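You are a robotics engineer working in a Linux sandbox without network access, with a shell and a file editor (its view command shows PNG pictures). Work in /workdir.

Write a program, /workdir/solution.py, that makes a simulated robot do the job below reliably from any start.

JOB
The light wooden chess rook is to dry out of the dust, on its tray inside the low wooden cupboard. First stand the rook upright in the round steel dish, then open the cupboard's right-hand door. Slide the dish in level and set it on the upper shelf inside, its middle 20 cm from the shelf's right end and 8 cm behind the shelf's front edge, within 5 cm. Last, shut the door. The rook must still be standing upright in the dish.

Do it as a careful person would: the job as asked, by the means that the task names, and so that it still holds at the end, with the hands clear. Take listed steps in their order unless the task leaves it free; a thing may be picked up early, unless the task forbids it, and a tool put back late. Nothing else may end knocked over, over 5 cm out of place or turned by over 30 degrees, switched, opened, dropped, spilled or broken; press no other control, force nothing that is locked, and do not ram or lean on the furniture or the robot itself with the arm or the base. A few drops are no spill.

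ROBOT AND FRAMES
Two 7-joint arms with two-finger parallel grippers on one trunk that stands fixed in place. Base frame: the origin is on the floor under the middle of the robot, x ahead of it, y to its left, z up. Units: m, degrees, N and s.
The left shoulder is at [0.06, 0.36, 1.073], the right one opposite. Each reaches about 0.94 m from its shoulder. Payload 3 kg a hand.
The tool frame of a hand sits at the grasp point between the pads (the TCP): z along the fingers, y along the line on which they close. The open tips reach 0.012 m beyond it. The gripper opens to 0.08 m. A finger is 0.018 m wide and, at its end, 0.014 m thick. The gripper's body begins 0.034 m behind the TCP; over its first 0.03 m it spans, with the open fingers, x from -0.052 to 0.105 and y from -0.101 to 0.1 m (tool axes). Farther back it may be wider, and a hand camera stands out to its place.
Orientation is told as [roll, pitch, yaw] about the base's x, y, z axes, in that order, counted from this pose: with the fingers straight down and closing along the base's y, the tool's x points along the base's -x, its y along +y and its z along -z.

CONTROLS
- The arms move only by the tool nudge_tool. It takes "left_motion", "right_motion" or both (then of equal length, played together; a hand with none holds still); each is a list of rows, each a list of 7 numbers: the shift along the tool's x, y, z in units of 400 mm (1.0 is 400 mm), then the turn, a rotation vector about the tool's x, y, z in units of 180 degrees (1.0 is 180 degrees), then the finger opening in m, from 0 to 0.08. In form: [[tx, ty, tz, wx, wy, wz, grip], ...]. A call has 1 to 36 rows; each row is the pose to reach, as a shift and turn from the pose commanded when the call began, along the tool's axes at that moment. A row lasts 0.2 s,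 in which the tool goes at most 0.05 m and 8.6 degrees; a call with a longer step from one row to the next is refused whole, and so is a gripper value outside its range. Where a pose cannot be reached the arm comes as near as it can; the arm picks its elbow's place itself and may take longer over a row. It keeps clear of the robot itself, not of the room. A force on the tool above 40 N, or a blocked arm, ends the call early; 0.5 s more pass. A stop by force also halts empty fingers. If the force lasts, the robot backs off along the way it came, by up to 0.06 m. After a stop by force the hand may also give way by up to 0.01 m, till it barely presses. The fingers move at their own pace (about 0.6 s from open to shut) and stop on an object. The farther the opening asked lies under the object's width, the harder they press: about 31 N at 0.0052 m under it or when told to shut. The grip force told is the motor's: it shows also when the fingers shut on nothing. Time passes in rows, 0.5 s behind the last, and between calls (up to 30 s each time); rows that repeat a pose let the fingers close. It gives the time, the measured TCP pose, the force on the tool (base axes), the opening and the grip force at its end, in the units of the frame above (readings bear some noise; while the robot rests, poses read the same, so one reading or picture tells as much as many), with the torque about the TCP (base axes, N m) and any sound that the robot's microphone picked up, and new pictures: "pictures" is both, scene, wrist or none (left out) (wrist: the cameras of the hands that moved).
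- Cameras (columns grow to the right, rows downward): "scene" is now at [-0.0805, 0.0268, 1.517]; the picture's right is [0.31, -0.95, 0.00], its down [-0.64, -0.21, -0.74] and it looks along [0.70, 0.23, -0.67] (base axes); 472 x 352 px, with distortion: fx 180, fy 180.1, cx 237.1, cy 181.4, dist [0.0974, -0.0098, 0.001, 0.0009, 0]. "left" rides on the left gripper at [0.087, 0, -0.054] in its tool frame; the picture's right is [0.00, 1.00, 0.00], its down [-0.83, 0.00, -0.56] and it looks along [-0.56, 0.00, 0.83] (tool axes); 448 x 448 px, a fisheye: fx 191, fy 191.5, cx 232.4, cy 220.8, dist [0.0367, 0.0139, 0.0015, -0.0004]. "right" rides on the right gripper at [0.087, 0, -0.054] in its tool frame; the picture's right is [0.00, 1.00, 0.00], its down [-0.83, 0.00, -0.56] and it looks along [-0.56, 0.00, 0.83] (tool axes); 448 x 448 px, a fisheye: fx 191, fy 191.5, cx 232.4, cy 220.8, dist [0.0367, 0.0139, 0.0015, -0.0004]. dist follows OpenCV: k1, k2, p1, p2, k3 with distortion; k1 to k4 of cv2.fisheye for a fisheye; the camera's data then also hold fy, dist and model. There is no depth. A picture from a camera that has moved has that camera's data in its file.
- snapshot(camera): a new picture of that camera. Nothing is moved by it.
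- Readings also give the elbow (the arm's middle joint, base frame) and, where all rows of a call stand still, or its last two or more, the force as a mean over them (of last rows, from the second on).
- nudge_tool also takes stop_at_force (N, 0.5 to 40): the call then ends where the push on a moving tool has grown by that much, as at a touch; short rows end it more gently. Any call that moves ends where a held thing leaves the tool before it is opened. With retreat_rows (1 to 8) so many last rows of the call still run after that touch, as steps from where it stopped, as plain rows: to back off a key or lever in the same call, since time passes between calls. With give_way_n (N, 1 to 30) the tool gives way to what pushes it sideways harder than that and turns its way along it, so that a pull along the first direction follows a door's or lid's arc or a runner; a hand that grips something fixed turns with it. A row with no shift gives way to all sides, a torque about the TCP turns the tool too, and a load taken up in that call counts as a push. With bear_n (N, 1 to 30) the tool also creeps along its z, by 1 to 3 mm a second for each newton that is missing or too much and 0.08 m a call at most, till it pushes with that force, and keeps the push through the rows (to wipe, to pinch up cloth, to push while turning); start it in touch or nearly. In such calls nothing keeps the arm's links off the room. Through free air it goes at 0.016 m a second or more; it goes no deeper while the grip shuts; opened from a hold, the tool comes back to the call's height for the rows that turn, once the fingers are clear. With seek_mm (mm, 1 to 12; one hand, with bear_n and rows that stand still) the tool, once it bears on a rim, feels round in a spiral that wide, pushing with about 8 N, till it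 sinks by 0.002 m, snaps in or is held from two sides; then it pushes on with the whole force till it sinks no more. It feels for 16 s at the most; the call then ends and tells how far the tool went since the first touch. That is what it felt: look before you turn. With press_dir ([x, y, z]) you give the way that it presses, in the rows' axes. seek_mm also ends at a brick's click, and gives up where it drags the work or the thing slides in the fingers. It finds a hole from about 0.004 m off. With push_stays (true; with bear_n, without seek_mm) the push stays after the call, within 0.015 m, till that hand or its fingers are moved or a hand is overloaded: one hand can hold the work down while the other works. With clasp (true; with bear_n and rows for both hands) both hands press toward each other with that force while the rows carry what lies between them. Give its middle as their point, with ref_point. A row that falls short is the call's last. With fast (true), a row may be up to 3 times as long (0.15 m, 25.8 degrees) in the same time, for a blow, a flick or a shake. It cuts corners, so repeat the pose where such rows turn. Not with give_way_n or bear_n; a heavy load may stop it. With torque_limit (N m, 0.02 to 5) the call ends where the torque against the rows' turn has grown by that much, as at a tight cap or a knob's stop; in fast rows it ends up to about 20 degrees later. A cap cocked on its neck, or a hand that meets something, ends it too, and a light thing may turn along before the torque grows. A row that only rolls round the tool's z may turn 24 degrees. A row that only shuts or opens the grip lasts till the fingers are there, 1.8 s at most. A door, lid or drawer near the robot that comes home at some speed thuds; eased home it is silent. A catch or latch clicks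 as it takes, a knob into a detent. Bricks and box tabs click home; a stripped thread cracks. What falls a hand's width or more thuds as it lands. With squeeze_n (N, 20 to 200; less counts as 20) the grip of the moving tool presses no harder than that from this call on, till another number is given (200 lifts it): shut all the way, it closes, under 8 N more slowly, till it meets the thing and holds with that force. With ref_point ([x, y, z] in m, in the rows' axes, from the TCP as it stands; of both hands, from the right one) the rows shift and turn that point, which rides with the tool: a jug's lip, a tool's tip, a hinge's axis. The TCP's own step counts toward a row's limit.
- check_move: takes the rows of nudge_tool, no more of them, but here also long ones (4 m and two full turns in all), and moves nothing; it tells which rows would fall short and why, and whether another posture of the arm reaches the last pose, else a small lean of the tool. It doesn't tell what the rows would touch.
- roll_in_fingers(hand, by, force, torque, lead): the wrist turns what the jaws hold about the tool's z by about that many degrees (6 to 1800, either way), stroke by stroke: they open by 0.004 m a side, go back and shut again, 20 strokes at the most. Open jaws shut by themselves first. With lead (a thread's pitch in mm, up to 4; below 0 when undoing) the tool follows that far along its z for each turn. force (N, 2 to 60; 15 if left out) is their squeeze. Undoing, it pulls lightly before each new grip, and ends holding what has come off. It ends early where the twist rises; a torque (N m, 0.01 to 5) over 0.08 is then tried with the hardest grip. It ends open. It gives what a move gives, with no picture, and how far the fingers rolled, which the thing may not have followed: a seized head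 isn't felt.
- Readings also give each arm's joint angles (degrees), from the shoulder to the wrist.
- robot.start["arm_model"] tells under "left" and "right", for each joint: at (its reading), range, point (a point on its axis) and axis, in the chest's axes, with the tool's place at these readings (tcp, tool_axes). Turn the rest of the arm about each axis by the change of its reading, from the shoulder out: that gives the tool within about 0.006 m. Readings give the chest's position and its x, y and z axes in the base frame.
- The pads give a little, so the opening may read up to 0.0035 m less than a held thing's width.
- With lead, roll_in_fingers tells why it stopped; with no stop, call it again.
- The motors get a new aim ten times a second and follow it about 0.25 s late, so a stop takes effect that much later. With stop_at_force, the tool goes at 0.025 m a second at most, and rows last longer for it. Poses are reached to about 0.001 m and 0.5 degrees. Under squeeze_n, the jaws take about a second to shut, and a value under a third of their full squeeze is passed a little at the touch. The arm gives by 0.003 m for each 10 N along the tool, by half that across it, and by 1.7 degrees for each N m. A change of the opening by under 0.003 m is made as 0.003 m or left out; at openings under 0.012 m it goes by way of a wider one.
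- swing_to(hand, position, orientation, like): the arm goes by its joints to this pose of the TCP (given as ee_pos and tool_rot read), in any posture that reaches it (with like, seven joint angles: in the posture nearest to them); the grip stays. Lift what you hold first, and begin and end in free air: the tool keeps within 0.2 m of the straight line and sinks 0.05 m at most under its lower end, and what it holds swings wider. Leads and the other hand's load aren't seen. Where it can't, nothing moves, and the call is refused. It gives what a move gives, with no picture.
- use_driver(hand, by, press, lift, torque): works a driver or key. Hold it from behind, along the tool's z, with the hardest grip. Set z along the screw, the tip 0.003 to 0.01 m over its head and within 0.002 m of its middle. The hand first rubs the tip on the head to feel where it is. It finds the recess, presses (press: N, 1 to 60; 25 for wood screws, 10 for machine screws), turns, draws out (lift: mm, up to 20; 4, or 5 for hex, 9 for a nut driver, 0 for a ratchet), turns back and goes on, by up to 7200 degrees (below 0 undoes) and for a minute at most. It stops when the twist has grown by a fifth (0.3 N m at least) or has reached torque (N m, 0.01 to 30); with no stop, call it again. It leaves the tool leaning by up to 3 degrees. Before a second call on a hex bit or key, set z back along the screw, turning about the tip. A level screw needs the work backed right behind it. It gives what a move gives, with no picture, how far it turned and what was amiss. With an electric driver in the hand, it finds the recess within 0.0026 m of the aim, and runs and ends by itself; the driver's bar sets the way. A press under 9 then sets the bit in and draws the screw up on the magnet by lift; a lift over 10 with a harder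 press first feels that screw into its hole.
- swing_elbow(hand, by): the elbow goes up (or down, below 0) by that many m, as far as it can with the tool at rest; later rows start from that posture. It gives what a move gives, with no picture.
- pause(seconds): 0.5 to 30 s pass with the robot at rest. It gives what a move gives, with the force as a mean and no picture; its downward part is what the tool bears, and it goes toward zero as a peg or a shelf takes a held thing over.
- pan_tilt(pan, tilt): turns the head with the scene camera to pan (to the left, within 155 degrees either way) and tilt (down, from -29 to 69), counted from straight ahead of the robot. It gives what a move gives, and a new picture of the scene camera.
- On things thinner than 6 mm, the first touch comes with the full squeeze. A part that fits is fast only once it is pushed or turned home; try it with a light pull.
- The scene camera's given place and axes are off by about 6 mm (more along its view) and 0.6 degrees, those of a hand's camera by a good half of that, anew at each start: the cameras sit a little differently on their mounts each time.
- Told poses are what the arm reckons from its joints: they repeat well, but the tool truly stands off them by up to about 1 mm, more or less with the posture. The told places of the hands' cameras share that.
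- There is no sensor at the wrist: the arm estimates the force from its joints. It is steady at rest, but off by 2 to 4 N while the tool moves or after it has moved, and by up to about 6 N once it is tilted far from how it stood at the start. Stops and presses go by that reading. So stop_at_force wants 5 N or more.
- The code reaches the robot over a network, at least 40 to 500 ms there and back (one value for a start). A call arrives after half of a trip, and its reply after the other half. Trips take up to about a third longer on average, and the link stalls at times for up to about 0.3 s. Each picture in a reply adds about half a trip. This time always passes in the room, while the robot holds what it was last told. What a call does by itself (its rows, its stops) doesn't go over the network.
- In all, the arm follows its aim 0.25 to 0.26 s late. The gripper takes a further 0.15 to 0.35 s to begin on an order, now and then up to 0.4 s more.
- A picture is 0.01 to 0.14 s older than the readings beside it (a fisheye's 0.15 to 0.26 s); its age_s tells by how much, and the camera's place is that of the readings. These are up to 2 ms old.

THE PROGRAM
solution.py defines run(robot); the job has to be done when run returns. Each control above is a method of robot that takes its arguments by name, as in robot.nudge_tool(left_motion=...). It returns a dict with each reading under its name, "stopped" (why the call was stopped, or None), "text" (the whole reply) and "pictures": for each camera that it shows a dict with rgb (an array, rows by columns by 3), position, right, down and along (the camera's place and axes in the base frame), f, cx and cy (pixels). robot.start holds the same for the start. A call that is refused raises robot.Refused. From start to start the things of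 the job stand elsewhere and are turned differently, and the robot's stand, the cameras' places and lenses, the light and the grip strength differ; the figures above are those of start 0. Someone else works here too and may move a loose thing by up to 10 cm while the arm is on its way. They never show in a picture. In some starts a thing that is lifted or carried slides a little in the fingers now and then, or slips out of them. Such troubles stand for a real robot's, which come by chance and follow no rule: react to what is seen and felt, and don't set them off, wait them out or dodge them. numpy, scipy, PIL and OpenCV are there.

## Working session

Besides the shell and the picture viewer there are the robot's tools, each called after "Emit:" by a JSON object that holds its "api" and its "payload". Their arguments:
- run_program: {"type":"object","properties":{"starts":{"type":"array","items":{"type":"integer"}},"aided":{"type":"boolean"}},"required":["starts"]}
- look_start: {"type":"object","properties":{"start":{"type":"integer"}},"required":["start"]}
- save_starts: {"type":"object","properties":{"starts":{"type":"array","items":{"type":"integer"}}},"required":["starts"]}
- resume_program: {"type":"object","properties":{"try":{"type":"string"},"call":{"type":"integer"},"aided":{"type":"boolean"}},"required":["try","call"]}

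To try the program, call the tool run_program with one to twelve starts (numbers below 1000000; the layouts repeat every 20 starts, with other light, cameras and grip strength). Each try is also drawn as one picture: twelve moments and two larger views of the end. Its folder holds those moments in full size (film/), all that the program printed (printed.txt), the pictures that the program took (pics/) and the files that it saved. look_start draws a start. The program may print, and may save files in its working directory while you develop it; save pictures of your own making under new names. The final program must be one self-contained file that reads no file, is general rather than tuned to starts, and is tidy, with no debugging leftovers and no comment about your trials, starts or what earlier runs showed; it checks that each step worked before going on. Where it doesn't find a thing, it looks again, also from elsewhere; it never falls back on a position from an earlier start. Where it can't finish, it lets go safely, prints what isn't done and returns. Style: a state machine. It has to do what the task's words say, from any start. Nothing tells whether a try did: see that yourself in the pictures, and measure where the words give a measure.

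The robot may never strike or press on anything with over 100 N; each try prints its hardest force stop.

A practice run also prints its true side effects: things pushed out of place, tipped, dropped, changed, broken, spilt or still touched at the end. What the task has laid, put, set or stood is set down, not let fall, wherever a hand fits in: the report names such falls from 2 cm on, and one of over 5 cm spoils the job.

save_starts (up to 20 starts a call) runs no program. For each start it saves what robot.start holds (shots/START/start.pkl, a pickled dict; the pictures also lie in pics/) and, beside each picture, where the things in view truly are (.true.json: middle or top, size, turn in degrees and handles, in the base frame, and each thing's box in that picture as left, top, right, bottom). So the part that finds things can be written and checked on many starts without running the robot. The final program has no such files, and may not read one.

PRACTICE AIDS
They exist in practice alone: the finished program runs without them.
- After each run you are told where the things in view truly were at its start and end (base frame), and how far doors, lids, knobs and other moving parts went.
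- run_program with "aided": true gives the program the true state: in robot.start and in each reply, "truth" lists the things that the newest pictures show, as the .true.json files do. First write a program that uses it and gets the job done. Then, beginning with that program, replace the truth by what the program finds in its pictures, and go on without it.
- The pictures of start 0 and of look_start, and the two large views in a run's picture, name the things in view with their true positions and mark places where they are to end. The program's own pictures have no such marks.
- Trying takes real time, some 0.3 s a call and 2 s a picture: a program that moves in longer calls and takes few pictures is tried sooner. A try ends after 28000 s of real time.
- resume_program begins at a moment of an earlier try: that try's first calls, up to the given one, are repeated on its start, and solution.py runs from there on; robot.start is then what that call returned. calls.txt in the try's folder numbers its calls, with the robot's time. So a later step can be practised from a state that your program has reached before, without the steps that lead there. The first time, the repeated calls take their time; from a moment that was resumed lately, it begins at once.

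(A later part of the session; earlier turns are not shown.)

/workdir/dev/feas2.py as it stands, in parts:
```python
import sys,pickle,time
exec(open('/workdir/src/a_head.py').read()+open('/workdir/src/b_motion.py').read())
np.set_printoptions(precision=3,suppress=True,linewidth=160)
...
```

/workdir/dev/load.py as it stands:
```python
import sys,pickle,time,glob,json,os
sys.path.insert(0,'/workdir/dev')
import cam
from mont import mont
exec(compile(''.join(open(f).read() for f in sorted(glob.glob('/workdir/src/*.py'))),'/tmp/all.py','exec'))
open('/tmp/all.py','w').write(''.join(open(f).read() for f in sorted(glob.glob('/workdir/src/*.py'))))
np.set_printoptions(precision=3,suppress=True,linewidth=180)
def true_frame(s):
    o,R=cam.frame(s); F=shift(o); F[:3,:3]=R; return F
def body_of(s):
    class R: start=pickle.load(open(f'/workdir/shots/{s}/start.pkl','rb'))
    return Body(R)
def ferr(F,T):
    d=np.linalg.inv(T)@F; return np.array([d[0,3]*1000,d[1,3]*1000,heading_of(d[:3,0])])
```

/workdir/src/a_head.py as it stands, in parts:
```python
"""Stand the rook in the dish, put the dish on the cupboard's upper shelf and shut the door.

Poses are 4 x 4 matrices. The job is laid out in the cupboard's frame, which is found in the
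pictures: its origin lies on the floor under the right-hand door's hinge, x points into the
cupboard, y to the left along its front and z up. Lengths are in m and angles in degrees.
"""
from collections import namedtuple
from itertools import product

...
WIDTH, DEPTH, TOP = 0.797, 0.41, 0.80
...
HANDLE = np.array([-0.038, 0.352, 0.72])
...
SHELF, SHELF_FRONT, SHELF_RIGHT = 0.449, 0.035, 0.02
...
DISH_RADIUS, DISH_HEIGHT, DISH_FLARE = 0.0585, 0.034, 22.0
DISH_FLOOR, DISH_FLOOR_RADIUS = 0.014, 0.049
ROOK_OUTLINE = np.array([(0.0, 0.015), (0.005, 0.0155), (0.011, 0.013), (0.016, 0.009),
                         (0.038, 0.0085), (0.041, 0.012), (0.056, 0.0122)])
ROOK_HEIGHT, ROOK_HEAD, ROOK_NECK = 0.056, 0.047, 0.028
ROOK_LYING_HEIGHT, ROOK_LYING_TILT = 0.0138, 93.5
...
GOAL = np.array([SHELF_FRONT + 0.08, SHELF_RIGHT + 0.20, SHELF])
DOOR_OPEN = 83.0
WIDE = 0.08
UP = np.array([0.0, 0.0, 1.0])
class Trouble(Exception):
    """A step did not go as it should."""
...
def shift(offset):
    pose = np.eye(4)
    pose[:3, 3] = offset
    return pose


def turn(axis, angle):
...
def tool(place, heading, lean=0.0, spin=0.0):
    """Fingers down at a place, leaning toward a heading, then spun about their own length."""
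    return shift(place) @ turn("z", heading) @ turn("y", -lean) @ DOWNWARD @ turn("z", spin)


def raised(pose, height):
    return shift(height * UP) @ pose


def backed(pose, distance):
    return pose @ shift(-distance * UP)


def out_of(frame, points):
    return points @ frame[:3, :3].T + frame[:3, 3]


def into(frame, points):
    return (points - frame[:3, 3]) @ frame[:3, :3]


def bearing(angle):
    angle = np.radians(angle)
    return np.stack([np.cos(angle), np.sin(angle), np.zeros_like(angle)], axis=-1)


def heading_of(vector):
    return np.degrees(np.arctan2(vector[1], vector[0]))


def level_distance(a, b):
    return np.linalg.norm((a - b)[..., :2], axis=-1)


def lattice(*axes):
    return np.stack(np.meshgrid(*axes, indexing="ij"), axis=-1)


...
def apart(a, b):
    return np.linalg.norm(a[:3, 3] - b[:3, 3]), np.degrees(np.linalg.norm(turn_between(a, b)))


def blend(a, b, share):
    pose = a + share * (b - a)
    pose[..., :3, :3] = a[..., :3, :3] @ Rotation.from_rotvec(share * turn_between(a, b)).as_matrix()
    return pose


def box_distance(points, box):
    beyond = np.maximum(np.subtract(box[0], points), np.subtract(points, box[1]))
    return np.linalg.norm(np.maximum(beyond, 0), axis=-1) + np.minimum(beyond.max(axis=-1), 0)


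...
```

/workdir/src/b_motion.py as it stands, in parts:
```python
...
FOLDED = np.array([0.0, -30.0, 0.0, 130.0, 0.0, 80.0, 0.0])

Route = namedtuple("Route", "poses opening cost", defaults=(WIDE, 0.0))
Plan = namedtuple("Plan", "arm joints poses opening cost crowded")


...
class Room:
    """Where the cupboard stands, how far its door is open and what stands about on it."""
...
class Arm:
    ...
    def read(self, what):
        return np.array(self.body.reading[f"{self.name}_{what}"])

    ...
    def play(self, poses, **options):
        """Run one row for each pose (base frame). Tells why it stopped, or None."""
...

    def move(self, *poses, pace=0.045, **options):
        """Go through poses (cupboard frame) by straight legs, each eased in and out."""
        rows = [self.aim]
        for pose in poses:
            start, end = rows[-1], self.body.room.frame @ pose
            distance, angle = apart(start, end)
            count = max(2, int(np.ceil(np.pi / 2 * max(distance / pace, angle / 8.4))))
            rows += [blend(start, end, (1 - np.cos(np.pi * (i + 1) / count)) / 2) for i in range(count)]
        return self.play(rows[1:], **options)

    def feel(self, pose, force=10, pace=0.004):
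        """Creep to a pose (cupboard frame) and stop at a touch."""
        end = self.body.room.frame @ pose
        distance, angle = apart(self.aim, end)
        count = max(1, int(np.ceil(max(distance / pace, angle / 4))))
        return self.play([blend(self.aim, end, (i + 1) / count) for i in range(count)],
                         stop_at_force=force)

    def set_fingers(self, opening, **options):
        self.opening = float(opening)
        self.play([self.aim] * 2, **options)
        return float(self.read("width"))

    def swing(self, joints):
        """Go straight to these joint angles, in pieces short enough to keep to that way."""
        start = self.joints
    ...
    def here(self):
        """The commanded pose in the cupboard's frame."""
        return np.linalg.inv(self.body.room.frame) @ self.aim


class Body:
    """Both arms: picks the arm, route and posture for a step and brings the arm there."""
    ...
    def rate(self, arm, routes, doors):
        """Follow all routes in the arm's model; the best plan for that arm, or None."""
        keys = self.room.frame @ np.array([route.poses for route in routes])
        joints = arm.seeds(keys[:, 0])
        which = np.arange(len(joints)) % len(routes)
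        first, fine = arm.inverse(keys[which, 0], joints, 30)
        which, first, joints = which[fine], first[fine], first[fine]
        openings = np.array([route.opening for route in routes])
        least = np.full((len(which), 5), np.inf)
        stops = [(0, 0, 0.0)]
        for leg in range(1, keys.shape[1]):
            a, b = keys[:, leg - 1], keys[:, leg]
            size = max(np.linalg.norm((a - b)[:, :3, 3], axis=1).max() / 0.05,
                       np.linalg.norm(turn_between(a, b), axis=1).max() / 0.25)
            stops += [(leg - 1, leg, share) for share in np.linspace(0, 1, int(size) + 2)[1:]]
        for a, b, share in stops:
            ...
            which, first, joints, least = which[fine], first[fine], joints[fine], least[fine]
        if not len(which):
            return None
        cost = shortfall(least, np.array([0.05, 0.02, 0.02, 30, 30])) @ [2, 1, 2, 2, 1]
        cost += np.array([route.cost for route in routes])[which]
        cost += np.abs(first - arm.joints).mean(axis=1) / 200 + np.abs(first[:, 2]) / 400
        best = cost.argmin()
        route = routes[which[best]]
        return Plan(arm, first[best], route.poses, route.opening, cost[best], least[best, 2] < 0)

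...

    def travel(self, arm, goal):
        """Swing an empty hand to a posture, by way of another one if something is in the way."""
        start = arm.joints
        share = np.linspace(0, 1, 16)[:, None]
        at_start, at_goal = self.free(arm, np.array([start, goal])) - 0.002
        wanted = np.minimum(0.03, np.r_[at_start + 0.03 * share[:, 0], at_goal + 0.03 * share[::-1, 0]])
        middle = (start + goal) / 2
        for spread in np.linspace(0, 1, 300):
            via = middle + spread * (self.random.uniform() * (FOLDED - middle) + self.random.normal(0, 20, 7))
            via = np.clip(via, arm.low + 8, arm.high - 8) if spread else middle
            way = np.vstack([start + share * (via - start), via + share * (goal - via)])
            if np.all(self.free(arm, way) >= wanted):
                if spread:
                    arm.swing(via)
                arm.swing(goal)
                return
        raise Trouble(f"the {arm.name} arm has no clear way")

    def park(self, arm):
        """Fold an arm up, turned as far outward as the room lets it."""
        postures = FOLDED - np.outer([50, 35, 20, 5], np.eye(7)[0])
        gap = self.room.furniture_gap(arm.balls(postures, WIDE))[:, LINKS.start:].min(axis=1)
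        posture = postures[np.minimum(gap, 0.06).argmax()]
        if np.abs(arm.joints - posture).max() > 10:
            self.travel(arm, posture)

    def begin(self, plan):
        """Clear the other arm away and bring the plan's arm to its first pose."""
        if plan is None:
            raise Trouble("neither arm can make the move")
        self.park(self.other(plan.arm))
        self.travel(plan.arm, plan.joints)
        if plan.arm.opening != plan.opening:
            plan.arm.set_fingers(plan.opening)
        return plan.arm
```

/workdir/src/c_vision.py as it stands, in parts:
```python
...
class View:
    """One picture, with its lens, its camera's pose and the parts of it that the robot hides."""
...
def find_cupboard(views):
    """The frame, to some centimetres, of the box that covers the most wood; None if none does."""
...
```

View /workdir/dev/m1.png

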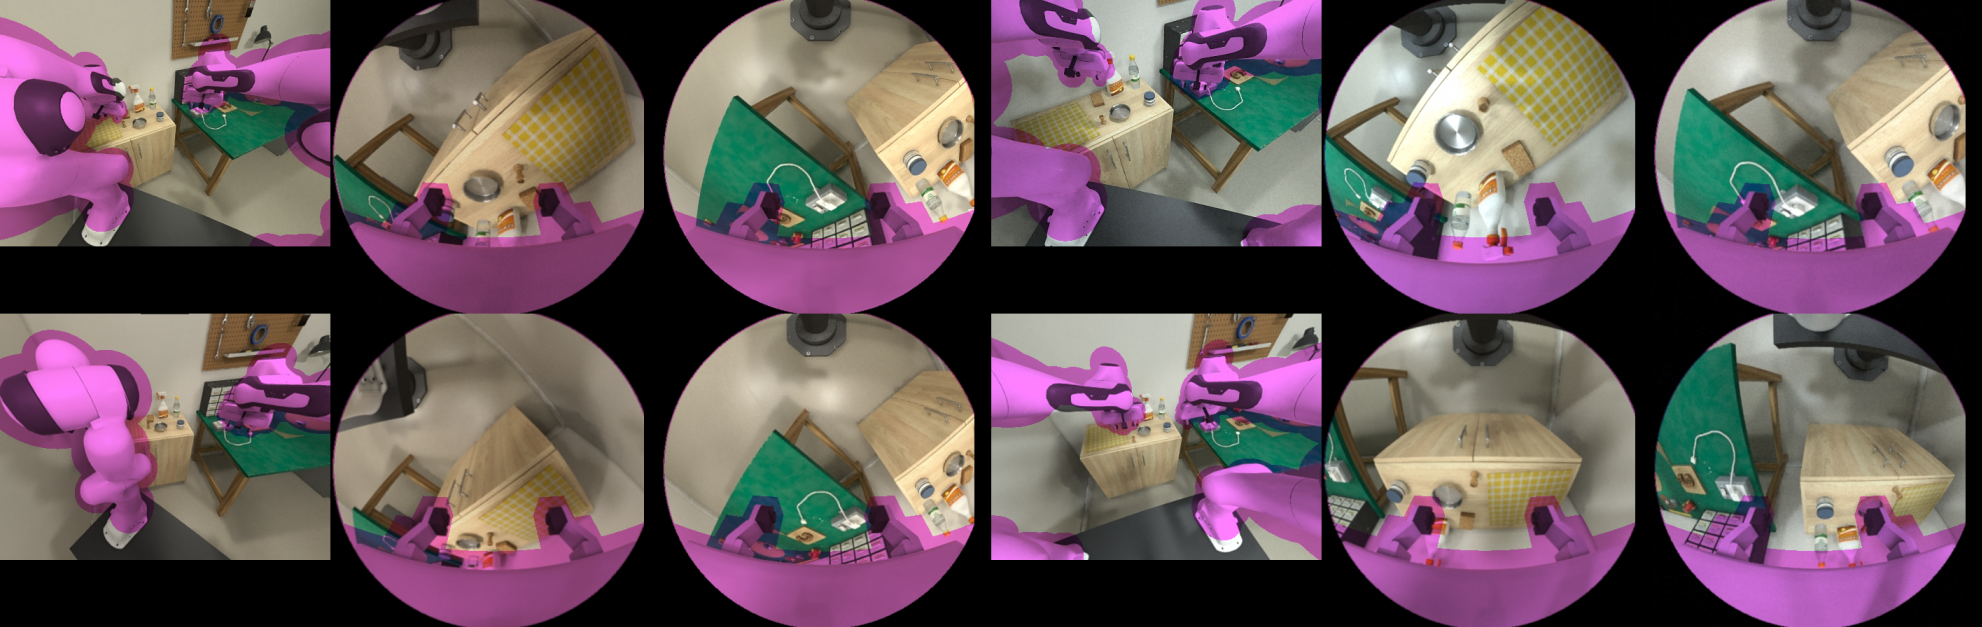

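```bash
cd /workdir && python - <<'EOF'
p='/workdir/src/b_motion.py'; s=open(p).read()
s=s.replace('''Route = namedtuple("Route", "poses opening cost", defaults=(WIDE, 0.0))
Plan = namedtuple("Plan", "arm joints poses opening cost crowded")
''','''# A grip: the openings to come with and to shut to, the widths that tell a hold, and the squeeze.
Grip = namedtuple("Grip", "opening shut least most squeeze")
NO_GRIP = Grip(WIDE, WIDE, np.inf, np.inf, 20)
Route = namedtuple("Route", "poses grip cost", defaults=(NO_GRIP, 0.0))
Plan = namedtuple("Plan", "arm joints poses grip cost crowded")
''')
s=s.replace("openings = np.array([route.opening for route in routes])","openings = np.array([route.grip.opening for route in routes])")
s=s.replace("route.poses, route.opening, cost[best]","route.poses, route.grip, cost[best]")
s=s.replace('''        if plan.arm.opening != plan.opening:
            plan.arm.set_fingers(plan.opening)
''','''        if plan.arm.opening != plan.grip.opening:
            plan.arm.set_fingers(plan.grip.opening)
        plan.arm.move(plan.poses[0])
''')
s=s.replace('''    def move(self, *poses, pace=0.045, **options):
        """Go through poses (cupboard frame) by straight legs, each eased in and out."""''','''    def move(self, *poses, pace=0.045):
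        """Go through poses (cupboard frame) in free air, by straight legs eased in and out."""''')
s=s.replace('''        return self.play(rows[1:], **options)
''','''        stopped = self.play(rows[1:])
        self.aim = self.pose
        if stopped:
            raise Trouble(stopped)
''')
s=s.replace('''        self.play([self.aim] * 2, **options)
        return float(self.read("width"))
''','''        self.play([self.aim] * 2, **options)

    def holds(self, grip):
        return self.opening == grip.shut and grip.least < self.read("width") < grip.most
''')
old=s[s.index("    def travel(self"):s.index("    def park(self")]
new='''    def travel(self, arm, goal):
        """Swing an empty hand to a posture, by way of another one if something is in the way."""
        share = np.linspace(0, 1, 16)
        for spread in np.linspace(0, 1, 400):
            start = arm.joints
            via = (start + goal) / 2
            via += spread * (self.random.uniform() * (FOLDED - via) + self.random.normal(0, 25, 7))
            via = np.clip(via, arm.low + 4, arm.high - 4)
            free = self.free(arm, np.vstack([np.linspace(start, via, 16), np.linspace(via, goal, 16)]))
            wanted = np.r_[free[0] + 0.03 * share, free[-1] + 0.03 * share[::-1]] - 0.002
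            if np.abs(goal - start).max() < 2 or np.all(free >= np.minimum(wanted, 0.03 - 0.02 * spread)):
                with suppress(self.robot.Refused):
                    if spread:
                        arm.swing(via)
                    return arm.swing(goal)
        raise Trouble(f"the {arm.name} arm has no clear way")

'''
s=s.replace(old,new)
open(p,'w').write(s)
p='/workdir/src/a_head.py'; s=open(p).read()
s=s.replace("from collections import namedtuple\n","from collections import Counter, namedtuple\nfrom contextlib import suppress\n")
open(p,'w').write(s)
EOF
cat > src/d_routes.py <<'EOF'


# ---------------------------------------------------------------- routes to choose from
#
# A route that moves something runs: hover, grip, poses on the way, place, away.

HEAD_GRIP = Grip(0.046, 0.02, 0.0215, 0.033, 20)
NECK_GRIP = Grip(0.03, 0.013, 0.0145, 0.026, 20)
ENDS_GRIP = Grip(0.074, 0.051, 0.0525, 0.063, 20)
RIM_GRIP = Grip(0.03, 0.0, 0.0012, 0.009, 200)
BAR_GRIP = Grip(0.04, 0.0, 0.008, 0.018, 200)


def top_tours(aside):
    """Three looks at the cupboard's top from over its front edge, each from another side."""
    for swing, bias, way in product((70, 55, 40), (-15, 0, 15), (1, -1)):
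        looks = [((0.07, 0.40), -swing), ((-0.07, 0.30), 0), ((0.07, 0.20), swing)][::way]
        yield Route([tool((x, y + aside, TOP + 0.18), heading + bias, 10) for (x, y), heading in looks],
                    cost=(70 - swing + abs(bias)) / 50)


def shelf_tours(aside):
    """Three looks at the shelf through the open door, from low to high."""
    for heading, (lean, spin), way in product((-30, 0, 30), ((22, 90), (22, -90), (10, 0)), (1, -1)):
        looks = [(-0.03, 0.0, 0.11), (-0.08, 0.04, 0.17), (-0.13, -0.04, 0.3)]
        yield Route([tool((x, GOAL[1] + way * y + aside, SHELF + z), heading, lean, spin)
                     for x, y, z in looks], cost=abs(heading) / 100)


def hop(take, place, lift, grip, cost):
    """Lift a thing by so much, take it over at that height and put it down."""
    over = raised(place, max(take[2, 3] + lift - place[2, 3], 0.015))
    return Route([backed(take, 0.06), take, raised(take, lift), over, place, backed(place, 0.06)],
                 grip, cost)


def standing_routes(rook, spot, lift):
    """Take the standing rook by its head to a spot."""
    for heading, twist, lean in product(range(-180, 180, 15), (-30, 0, 30), (0, 15)):
        yield hop(tool(rook[:3, 3] + ROOK_HEAD * UP, heading, lean),
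                  tool(spot + ROOK_HEAD * UP, heading + twist, lean),
                  lift, HEAD_GRIP, abs(heading) / 300 + abs(twist) / 200 + lean / 20)


def lying_grip(rook, along, lean, spin):
    """A grip on the lying rook that keeps the fingertips just off what it lies on."""
    place = out_of(rook, along * UP)
    place[2] = rook[2, 3] + 0.002
    return tool(place, heading_of(-rook[:3, 2]), lean, spin)


def righting_routes(rook, spot, lift):
    """Take the lying rook by its head, leaning toward its foot, and tip it up to stand on a spot."""
    for (lean, spin), twist in product(((26, 0), (51, 180)), range(-90, 91, 30)):
        take = lying_grip(rook, ROOK_HEAD, lean, spin)
        stood = shift(spot) @ turn("z", heading_of(rook[:3, 2]) + twist)
        yield hop(take, stood @ np.linalg.inv(rook) @ take, lift + ROOK_HEAD - 0.01,
                  HEAD_GRIP._replace(opening=0.04), abs(twist) / 300)


def freeing_routes(rook, spot, lift):
    """Take the lying rook from straight above and lay it on a spot, its foot toward the wall."""
    grips = [(ROOK_HEAD, 0, HEAD_GRIP._replace(opening=0.036)), (ROOK_NECK, 0, NECK_GRIP),
             (ROOK_HEIGHT / 2, 90, ENDS_GRIP)]
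    for (along, spin, grip), flip, heading in product(grips, (0, 180), (160, 200)):
        take = lying_grip(rook, along, 0, spin + flip)
        yield hop(take, rook_pose(spot, heading) @ np.linalg.inv(rook) @ take, lift, grip, spin / 180)


def rim_grip(dish, heading, spin, roll):
    """A pinch on the dish's near wall, leaning as that wall does."""
    return tool(dish + 0.0275 * UP - 0.055 * bearing(heading), heading, DISH_FLARE, spin) @ turn("y", roll)


def dish_routes(places, rook_offset):
    """Carry the dish level through these places, held at a side that the rook leaves free."""
    for first, last, spin, roll in product(range(-60, 61, 20), range(-45, 46, 15), (90, -90), (-20, 0, 20)):
        headings = [first] * 2 + [last] * (len(places) - 2)
        poses = [rim_grip(place, heading, spin, roll) for place, heading in zip(places, headings)]
        in_the_way = max(0, -rook_offset @ bearing(first) - 0.005)
        yield Route([backed(poses[0], 0.05), *poses, backed(poses[-1], 0.05)], RIM_GRIP,
                    abs(roll) / 60 + abs(first - last) / 300 + 200 * in_the_way)


def way_in(start, end, lift):
    """The dish's places from the top, out over the front edge, down and in over the shelf."""
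    return [start, start + lift * UP, np.array([-0.085, max(start[1], end[1]), TOP + lift]),
            np.array([-0.085, end[1], TOP - 0.14]), np.array([-0.04, end[1], SHELF + 0.018]),
            end + 0.018 * UP, end]


def door_routes(angles):
    """Hold the handle's bar while the door goes through these angles; the hand may turn round it."""
    holds = ((28, 0), (40, 0), (55, 0), (62, 180), (75, 180))
    for (lean, spin), first, last in product(holds, range(-45, 46, 15), range(-45, 46, 15)):
        poses = [turn("z", angle) @ tool(HANDLE, heading, lean, spin)
                 for angle, heading in zip(angles, np.linspace(first, last, len(angles)))]
        yield Route([backed(poses[0], 0.05), *poses, backed(poses[-1], 0.05)], BAR_GRIP,
                    abs(first - last) / (2 * np.ptp(angles) + 1))
EOF
cat > src/e_job.py <<'EOF'


# ---------------------------------------------------------------- the job

class Job:
    """The states of the job. Each one does its step, checks it and names the next state."""

    def __init__(self, robot):
        self.robot = robot
        self.body = Body(robot)
        self.room = None
        self.main = None                # the arm nearer to the shelf
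        self.dish = self.rook = None    # the middle of the dish's underside; the pose of the rook's foot
        self.clutter = np.zeros((0, 3))
        self.plan, self.trail = None, []    # the step under way, and the poses its load has passed
        self.troubles = Counter()

    # States that look.

    def locate(self):
        pictures = self.robot.start["pictures"]
        views = [View(pictures[name], self.body, arm)
                 for name, arm in zip(("scene", "left", "right"), (None, *self.body.arms))]
        frame = find_cupboard(views)
        for pan in (0, 45, -45, 90, -90):
            if frame is None:
                self.robot.pan_tilt(pan=pan, tilt=40)
                views.append(self.look(None))
                frame = find_cupboard(views)
        if frame is None:
            raise Trouble("the cupboard is not in sight")
        self.room = self.body.room = Room(frame)
        self.main = min(self.body.arms, key=lambda arm: level_distance(arm.points[0], out_of(frame, GOAL)))
        return "survey"

    def survey(self):
        aside = (0.0, 0.15, -0.1)[self.troubles["survey"] % 3]
        views = self.tour(top_tours(aside))
        if self.room.door < DOOR_SHUT and not refine_cupboard(views):
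            raise Trouble("the cupboard's edges are not where its outline says")
        self.update_door(views)
        self.rook, self.dish = None, find_dish(views, TOP)
        if self.dish is None and self.room.door > DOOR_WIDE:
            return "check_shelf"
        self.find_load(views, TOP)
        self.clutter = find_clutter(views, self.dish, self.rook)
        self.mind(dish_points(self.dish), rook_points(self.rook))
        if not upright(self.rook):
            return "right_rook"
        if not self.rook_in_dish(0.025):
            return "move_rook"
        return "stow_dish" if self.room.door > DOOR_WIDE else "open_door"

    def check_shelf(self):
        aside = (0.0, 0.03, -0.03)[self.troubles["check_shelf"] % 3]
        views = self.tour(shelf_tours(aside))
        self.rook, self.dish = None, find_dish(views, SHELF)
        self.find_load(views, SHELF)
        if not (upright(self.rook) and self.rook_in_dish(DISH_FLOOR_RADIUS - 0.012)):
            return "fetch_dish"
        return "shut_door" if level_distance(self.dish, GOAL) < 0.03 else "stow_dish"

    def check_door(self):
        self.update_door(self.tour(top_tours(0.0)))
        if self.room.door > DOOR_SHUT:
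            return "shut_door"
        self.body.park(self.plan.arm)
        return None

    # States that act.

    def move_rook(self):
        spot = self.dish + ROOK_SEAT
        lift = max(DISH_HEIGHT, self.tallest(self.rook[:3, 3], spot, 0.025)) + 0.009
        self.mind(dish_points(self.dish))
        arm = self.begin(standing_routes(self.rook, spot, TOP + lift - self.rook[2, 3]))
        _, take, lifted, *rest = self.plan.poses
        moved = self.rook_shift(arm)
        self.take(moved @ take)
        self.carry(moved @ lifted, rest[0])
        over, place, away = self.dish_shift(arm) @ np.array(rest)
        self.carry(over)
        self.put(place, away)
        self.mind(dish_points(self.dish), rook_points(shift(spot)))
        return "survey"

    def right_rook(self):
        self.mind(dish_points(self.dish))
        middle = out_of(self.rook, ROOK_NECK * UP)
        ways = [(spot, self.tallest(middle, spot, 0.05) + 0.012) for spot in self.free_spots(middle)]
        routes = [route for way in ways for route in righting_routes(self.rook, *way)]
        plan = self.body.plan(routes)
        if plan is None or plan.crowded:
            routes = [route for way in ways for route in freeing_routes(self.rook, *way)]
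        arm = self.begin(routes)
        self.transfer(self.rook_shift(arm))
        return "survey"

    def open_door(self):
        self.swing_door(DOOR_OPEN)
        self.release(self.plan.poses[-1])
        return "survey"

    def stow_dish(self):
        self.mind()
        if self.dish[2] == SHELF:
            self.carry_dish([self.dish, self.dish + 0.012 * UP, GOAL + 0.012 * UP, GOAL])
        else:
            self.carry_dish(way_in(self.dish, GOAL, self.lift_from(self.dish)))
        return "check_shelf"

    def fetch_dish(self):
        self.mind()
        spot = self.free_spots(GOAL)[0]
        self.carry_dish(way_in(spot, self.dish, self.lift_from(spot))[::-1])
        return "survey"

    def shut_door(self):
        arm = self.swing_door(0.0)
        arm.feel(turn("z", -0.4) @ self.plan.poses[-2], force=25, pace=0.001)
        self.release(self.plan.poses[-1])
        return "check_door"

    # Looking.

    def look(self, arm):
        name = arm.name if arm else "scene"
        return View(self.robot.snapshot(camera=name)["pictures"][name], self.body, arm)

    def tour(self, routes):
        arm = self.begin(routes)
        views = [self.look(arm)]
        for pose in self.plan.poses[1:]:
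            arm.move(pose)
            views.append(self.look(arm))
        return views

    def find_load(self, views, level):
        if self.dish is None:
            raise Trouble("the dish is not in sight")
        self.rook = find_rook(views, level, self.dish)
        if self.rook is None:
            raise Trouble("the rook is not in sight")

    def update_door(self, views):
        """Keep the angle at which the hand left the door, unless the pictures show another."""
        seen = find_door(views)
        if abs(seen - self.room.door) > DOOR_SHUT:
            self.room.door = seen

    def rook_shift(self, arm):
        """A last look from close by: how far the rook stands off the planned place."""
        rook = find_rook_again([self.look(arm)], self.rook)
        if rook is None:
            raise Trouble("the rook is no longer where it was")
        return shift((rook - self.rook)[:3, 3])

    def dish_shift(self, arm):
        dish = find_dish([self.look(arm)], self.dish[2])
        if dish is None or level_distance(dish, self.dish) > 0.012:
            raise Trouble("the dish is no longer where it was")
        return shift(dish - self.dish)

    def rook_in_dish(self, within):
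        return level_distance(self.rook[:3, 3], self.dish) < within

    # What stands in the way.

    def mind(self, *points):
        self.room.things = cKDTree(np.vstack([self.clutter, *points]))

    def tallest(self, start, end, reach):
        """The height of the tallest thing within reach of a way across the top."""
        points = self.room.things.data
        near = level_distance(points[:, None], np.linspace(start, end, 15)).min(axis=1) < reach
        return points[near, 2].max(initial=TOP) - TOP

    def lift_from(self, dish):
        return self.tallest(dish, way_in(dish, GOAL, 0)[2], DISH_RADIUS) + 0.018

    def free_spots(self, near):
        """Three spots on the front half of the top with room about them, the handiest first."""
        spots = lattice(np.arange(0.08, 0.23, 0.01), np.arange(0.08, 0.6, 0.01), [TOP]).reshape(-1, 3)
        room = np.minimum(self.room.things.query(spots)[0], 0.1)
        worth, best = room - 0.1 * level_distance(spots, near), []
        for _ in range(3):
            best.append(spots[worth.argmax()])
            worth[level_distance(spots, best[-1]) < 0.05] = -np.inf
        return best

    # Handling.

    def begin(self, routes, doors=None):
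        """Choose a route and go to its start. Loose things go to the main arm where it can do them."""
        routes = list(routes)
        plan = None if doors else self.body.plan(routes, arms=[self.main])
        self.plan = plan or self.body.plan(routes, doors)
        return self.body.begin(self.plan)

    def take(self, pose):
        arm, grip = self.plan.arm, self.plan.grip
        self.trail = [pose]
        arm.move(backed(pose, 0.035))
        arm.feel(pose)
        if apart(arm.here, pose)[0] > 0.005:
            raise Trouble("the fingers met something on their way")
        arm.set_fingers(grip.shut, squeeze_n=grip.squeeze)
        self.check_hold()

    def check_hold(self):
        if not self.plan.arm.holds(self.plan.grip):
            raise Trouble("the fingers do not hold the thing")

    def carry(self, *poses):
        for pose in poses:
            self.plan.arm.move(pose, pace=0.025)
            self.trail.append(pose)
            self.check_hold()

    def put(self, place, away):
        """Lower the load till it is felt to stand, and let go of it."""
        arm = self.plan.arm
        arm.move(raised(place, 0.008), pace=0.01)
        arm.feel(raised(place, -0.005), force=6, pace=0.001)
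        self.release(away)

    def release(self, away):
        self.trail = []
        self.plan.arm.set_fingers(self.plan.grip.opening)
        self.plan.arm.move(away, pace=0.02)

    def transfer(self, moved):
        _, take, lifted, *way, place, away = self.plan.poses
        self.take(moved @ take)
        self.carry(moved @ lifted, *way)
        self.put(place, away)

    def carry_dish(self, places):
        arm = self.begin(dish_routes(places, out_of(self.rook, ROOK_NECK * UP) - self.dish))
        self.transfer(self.dish_shift(arm))

    def swing_door(self, goal):
        start = self.room.door
        angles = list(np.linspace(start, goal, 9))
        arm = self.begin(door_routes(angles), [start, *angles, goal])
        self.take(self.plan.poses[1])
        self.trail = []
        first, last = turn("z", -start) @ self.plan.poses[1], turn("z", -goal) @ self.plan.poses[-2]
        stopped = arm.play([self.room.frame @ turn("z", start + share * (goal - start))
                            @ blend(first, last, share) for share in eased(36)])
        self.check_hold()
        if stopped:
            self.room.door = heading_of(arm.here[:3, 3]) % 360 - heading_of(HANDLE)
            raise Trouble(stopped)
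        self.room.door = goal
        return arm

    def let_go(self):
        """Put a load back by the way it came, open the fingers and draw the hand back."""
        arm, grip = self.plan.arm, self.plan.grip
        if arm.holds(grip) and self.trail:
            take, *passed = self.trail
            arm.move(*passed[::-1], pace=0.025)
            self.put(take, backed(take, 0.05))
        elif self.trail or arm.opening != grip.opening:
            self.release(backed(arm.here, 0.04))

    def undone(self):
        stands = self.rook is not None and upright(self.rook) and self.rook_in_dish(DISH_FLOOR_RADIUS)
        stowed = self.dish is not None and np.linalg.norm(self.dish - GOAL) < 0.05
        shut = self.room is None or self.room.door < DOOR_SHUT
        steps = {"stand the rook in the dish": stands, "set the dish on the shelf": stowed, "shut the door": shut}
        return [step for step, done in steps.items() if not done]


# Where to go on when a state has met trouble, and how often each state may be entered.
STATES = {"locate": (None, 1), "survey": ("survey", 24), "move_rook": ("survey", 8),
          "right_rook": ("survey", 10), "open_door": ("survey", 4), "stow_dish": ("survey", 6),
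          "check_shelf": ("survey", 6), "fetch_dish": ("survey", 2), "shut_door": ("check_door", 4),
          "check_door": ("check_door", 5)}


def run(robot):
    job, entered, state = Job(robot), Counter(), "locate"
    while state and entered[state] < STATES[state][1]:
        entered[state] += 1
        try:
            state = getattr(job, state)()
        except (Trouble, robot.Refused) as trouble:
            print(f"{state}: {trouble}")
            job.troubles[state] += 1
            state = STATES[state][0]
            if job.plan:
                with suppress(Trouble, robot.Refused):
                    job.let_go()
    undone = job.undone()
    print("Not done: " + "; ".join(undone) + "." if undone else "The job is done.")
EOF
cat >> src/c_vision.py <<'EOF'


def rook_pose(spot, heading=None):
    """The rook standing on a spot or, given the heading of its head, lying with its middle over it."""
    if heading is None:
        return shift(spot)
    return (shift(spot + ROOK_LYING_HEIGHT * UP) @ turn("z", heading) @ turn("y", ROOK_LYING_TILT)
            @ shift(-ROOK_HEIGHT / 2 * UP))


def upright(rook):
    return rook[2, 2] > 0.9


def rings(outline, count):
    """Points on the circles of a turned shape: one row for each height and radius."""
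    heights, radii = np.transpose(outline)[..., None, None]
    return heights * UP + radii * bearing(np.arange(count) * 360 / count)


def rook_points(rook):
    return out_of(rook, rings(ROOK_OUTLINE, 12)).reshape(-1, 3)


def dish_points(dish):
    return dish + rings([(DISH_FLOOR, DISH_FLOOR_RADIUS), (DISH_HEIGHT, DISH_RADIUS)], 60).reshape(-1, 3)
EOF
python - <<'EOF'
p='/workdir/src/a_head.py'; s=open(p).read()
s=s.replace("DOOR_OPEN = 83.0\n","ROOK_SEAT = np.array([0.006, 0, DISH_FLOOR])    # a little away from where the dish is held\nDOOR_OPEN, DOOR_WIDE, DOOR_SHUT = 83.0, 72.0, 2.5\n")
s=s.replace('''def box_distance(''','''def eased(count):
    """So many shares of a way, closer together at its two ends."""
    return (1 - np.cos(np.linspace(0, np.pi, count + 1)[1:])) / 2


def box_distance(''')
open(p,'w').write(s)
p='/workdir/src/b_motion.py'; s=open(p).read()
s=s.replace("[blend(start, end, (1 - np.cos(np.pi * (i + 1) / count)) / 2) for i in range(count)]","[blend(start, end, share) for share in eased(count)]")
open(p,'w').write(s)
EOF
cat > dev/wrap.py <<'EOF'


# ================= DEV WRAPPER =================
import pickle as _pk, sys as _sys, time as _time
np.set_printoptions(precision=4, suppress=True, linewidth=200)
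_T = {}
_S = {'state': '', 'n': 0, 'k': 0, 'job': None}
_logf = open('log.txt', 'w', buffering=1)
def _log(*a): print(*a, file=_logf)
def _tframe():
    d = _T['right paint cupboard door']; p = np.array(d['pivot']); h = np.array(d['handles'][0]) - p
    yaw = np.round((heading_of(h) - 96.2 - d['now']) / 45) * 45
    return shift([p[0], p[1], 0]) @ turn('z', yaw)
class _Rob:
    def __init__(s, r):
        s._r = r; s.start = r.start; s.Refused = r.Refused
        for t in r.start.get('truth', []): _T[t['name']] = t
    def __getattr__(s, name):
        f = getattr(s._r, name)
        def call(**kw):
            try: r = f(**kw)
            except s.Refused as e:
                _log('   REFUSED', name, e); raise
            for t in r.get('truth', []) or []: _T[t['name']] = t
            if name == 'snapshot':
                job = _S['job']; _S['n'] += 1
                _pk.dump(dict(pictures=r['pictures'], truth=dict(_T), reading={k: v for k, v in job.body.reading.items() if k not in ('pictures', 'truth')}, state=_S['state'],
                              frame=job.room and job.room.frame, mounts=[a.mount for a in job.body.arms], door=job.room and job.room.door, dish=job.dish, rook=job.rook),
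                         open('v%02d_%02d_%s.pkl' % (_S['k'], _S['n'], _S['state']), 'wb'))
                if _T: _log('   snap', _S['n'], [(into(_tframe(), np.array(_T[k]['centre'])), _T[k].get('tilt')) for k in ('chess rook', 'steel parts dish') if k in _T], _T['right paint cupboard door']['now'])
            elif 'time_s' in r:
                h = kw.get('hand') or ('left' if 'left_motion' in kw else 'right'); room = _S['job'].room
                extra = [x for x in r['text'].split('\n') if x and not x.startswith(('left', 'right', 'chest', 'head', 'time'))]
                _log('  ', name[:5], h[0], len(kw.get(h + '_motion', [])), 't', r['time_s'], room and into(room.frame, np.array(r[h + '_ee_pos'])), 'F', r[h + '_force'], 'w', r[h + '_width'], r[h + '_finger_force'], 'q', np.round(r[h + '_joint angles']).astype(int), r['stopped'] or '', extra or '')
            return r
        return call
def _wrap_state(name):
    f = getattr(Job, name)
    def g(self):
        _S['job'] = self; _S['state'] = name; _S['k'] += 1; t = _time.process_time()
        _log('==', _S['k'], name)
        try:
            nxt = f(self)
            return _HOOK(self, name, nxt)
        except Trouble as e:
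            _log('   TROUBLE', e); raise
        finally:
            _log('   cpu %.1f' % (_time.process_time() - t), 'dish', self.dish, 'rook', self.rook is not None and (self.rook[:3, 3], self.rook[:3, 2]), 'door', self.room and self.room.door, 'plan', self.plan and (self.plan.arm.name, round(float(self.plan.cost), 2), bool(self.plan.crowded)))
            if name == 'survey': _log('   frame', self.room.frame[:2, 3], heading_of(self.room.frame[:3, 0]), 'mount', self.main.mount[:3, 3])
    setattr(Job, name, g)
def _HOOK(job, name, nxt): return nxt
for _n in STATES: _wrap_state(_n)
_run = run
def run(robot):
    _pk.dump(robot.start, open('start.pkl', 'wb'))
    _run(_Rob(robot))
EOF
cat > dev/stubs.py <<'EOF'

def refine_cupboard(views):
    views[0].body.room.frame = _tframe(); return True
def find_door(views): return _T['right paint cupboard door']['now']
def find_dish(views, level):
    c = into(_tframe(), np.array(_T['steel parts dish']['centre']))
    return np.array([c[0], c[1], level]) if abs(c[2] - level) < 0.05 else None
def find_rook(views, level, dish):
    t = _T['chess rook']; c = into(_tframe(), np.array(t['centre']))
    if t['tilt'] < 20: return rook_pose(c - 0.028 * UP)
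    _log(t); return None
def find_rook_again(views, rook):
    r = find_rook(views, 0, 0)
    return r if r is not None and apart(r, rook)[0] < 0.012 else None
def find_clutter(views, dish, rook):
    return np.vstack([np.array([x, y, TOP]) + rings([(z, r) for z in np.linspace(0, h, 8)], 16).reshape(-1, 3) for x, y, r, h in
                      [(.127, .093, .034, .069), (.337, .223, .045, .27), (.327, .083, .033, .22), (.327, .353, .04, .03)]])
EOF
cat src/*.py dev/wrap.py dev/stubs.py > solution.py && python -c "import ast;ast.parse(open('solution.py').read())"; python - <<'EOF'
import json
print([t for t in json.load(open('/workdir/shots/0/pics/000_scene.true.json'))['things'] if t['name']=='chess rook'])
EOF
```

```text
[{'name': 'chess rook', 'centre': [0.564, 0.606, 0.828], 'size': [0.031, 0.031, 0.056], 'yaw': 65.0, 'tilt': 0, 'foot_top_z': [0.8, 0.856], 'box': [173, 173, 181, 183]}]
```

Emit:
{"api": "run_program", "payload": {"starts": [0], "aided": true}}

```text
start 0: the program ran to its end; ended at 289 s after 152 calls; force stops 0; side effects: none; picture: runs/011_start0/film.png
truly, at the start (base frame, m): chess rook middle [0.564, 0.606, 0.828], turned 65.0 degrees; parts dish top [0.629, 0.496, 0.814], turned -12.0 degrees; right paint cupboard door middle [0.591, 0.345, 0.441], turned to 0.0 degrees (shut 0.0, open 108.0); steel parts dish middle [0.629, 0.496, 0.817], turned -12.0 degrees; duster middle [0.444, 0.779, 0.803], its own corners [[0.218, 0.765, 0.803], [0.456, 0.554, 0.803], [0.668, 0.793, 0.804], [0.431, 1.003, 0.806]], 100% lying open; spray bottle trigger middle [0.776, 0.615, 1.025], turned to -0.0 degrees (shut 0.0, open 20.0); sanding block middle [0.707, 0.679, 0.815], turned 35.0 degrees; motor lead middle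 [0.853, -0.106, 0.811]; motor lead plug middle [0.931, 0.049, 0.852], turned -45.0 degrees; lid middle [0.75, 0.354, 0.863], turned -30.0 degrees; spray bottle middle [0.806, 0.594, 0.935], turned -35.0 degrees
truly, at the end (base frame, m): right paint cupboard door middle [0.591, 0.345, 0.441], turned to 0.0 degrees (shut 0.0, open 108.0); duster middle [0.444, 0.779, 0.803], its own corners [[0.218, 0.765, 0.803], [0.456, 0.554, 0.803], [0.668, 0.793, 0.804], [0.431, 1.003, 0.806]], 100% lying open
truly, parts that move: right paint cupboard door turns from 0 (shut) to 108 (open) degrees: 0 at the start, 0 to 82.6 on the way, 0 at the end; spray bottle trigger turns from 0 (shut) to 20 (open) degrees: -0 at the start, -0 to -0 on the way, -0 at the end; left paint cupboard door turns from 0 (shut) to 108 (open) degrees: 0 at the start, 0 to 0 on the way, 0 at the end
move_rook: stopped in row 5 (left hand): the held thing left the tool; the commanded pose is now the measured one
stow_dish: stopped in row 7 (left hand): the held thing left the tool; the commanded pose is now the measured one
The job is done.
```

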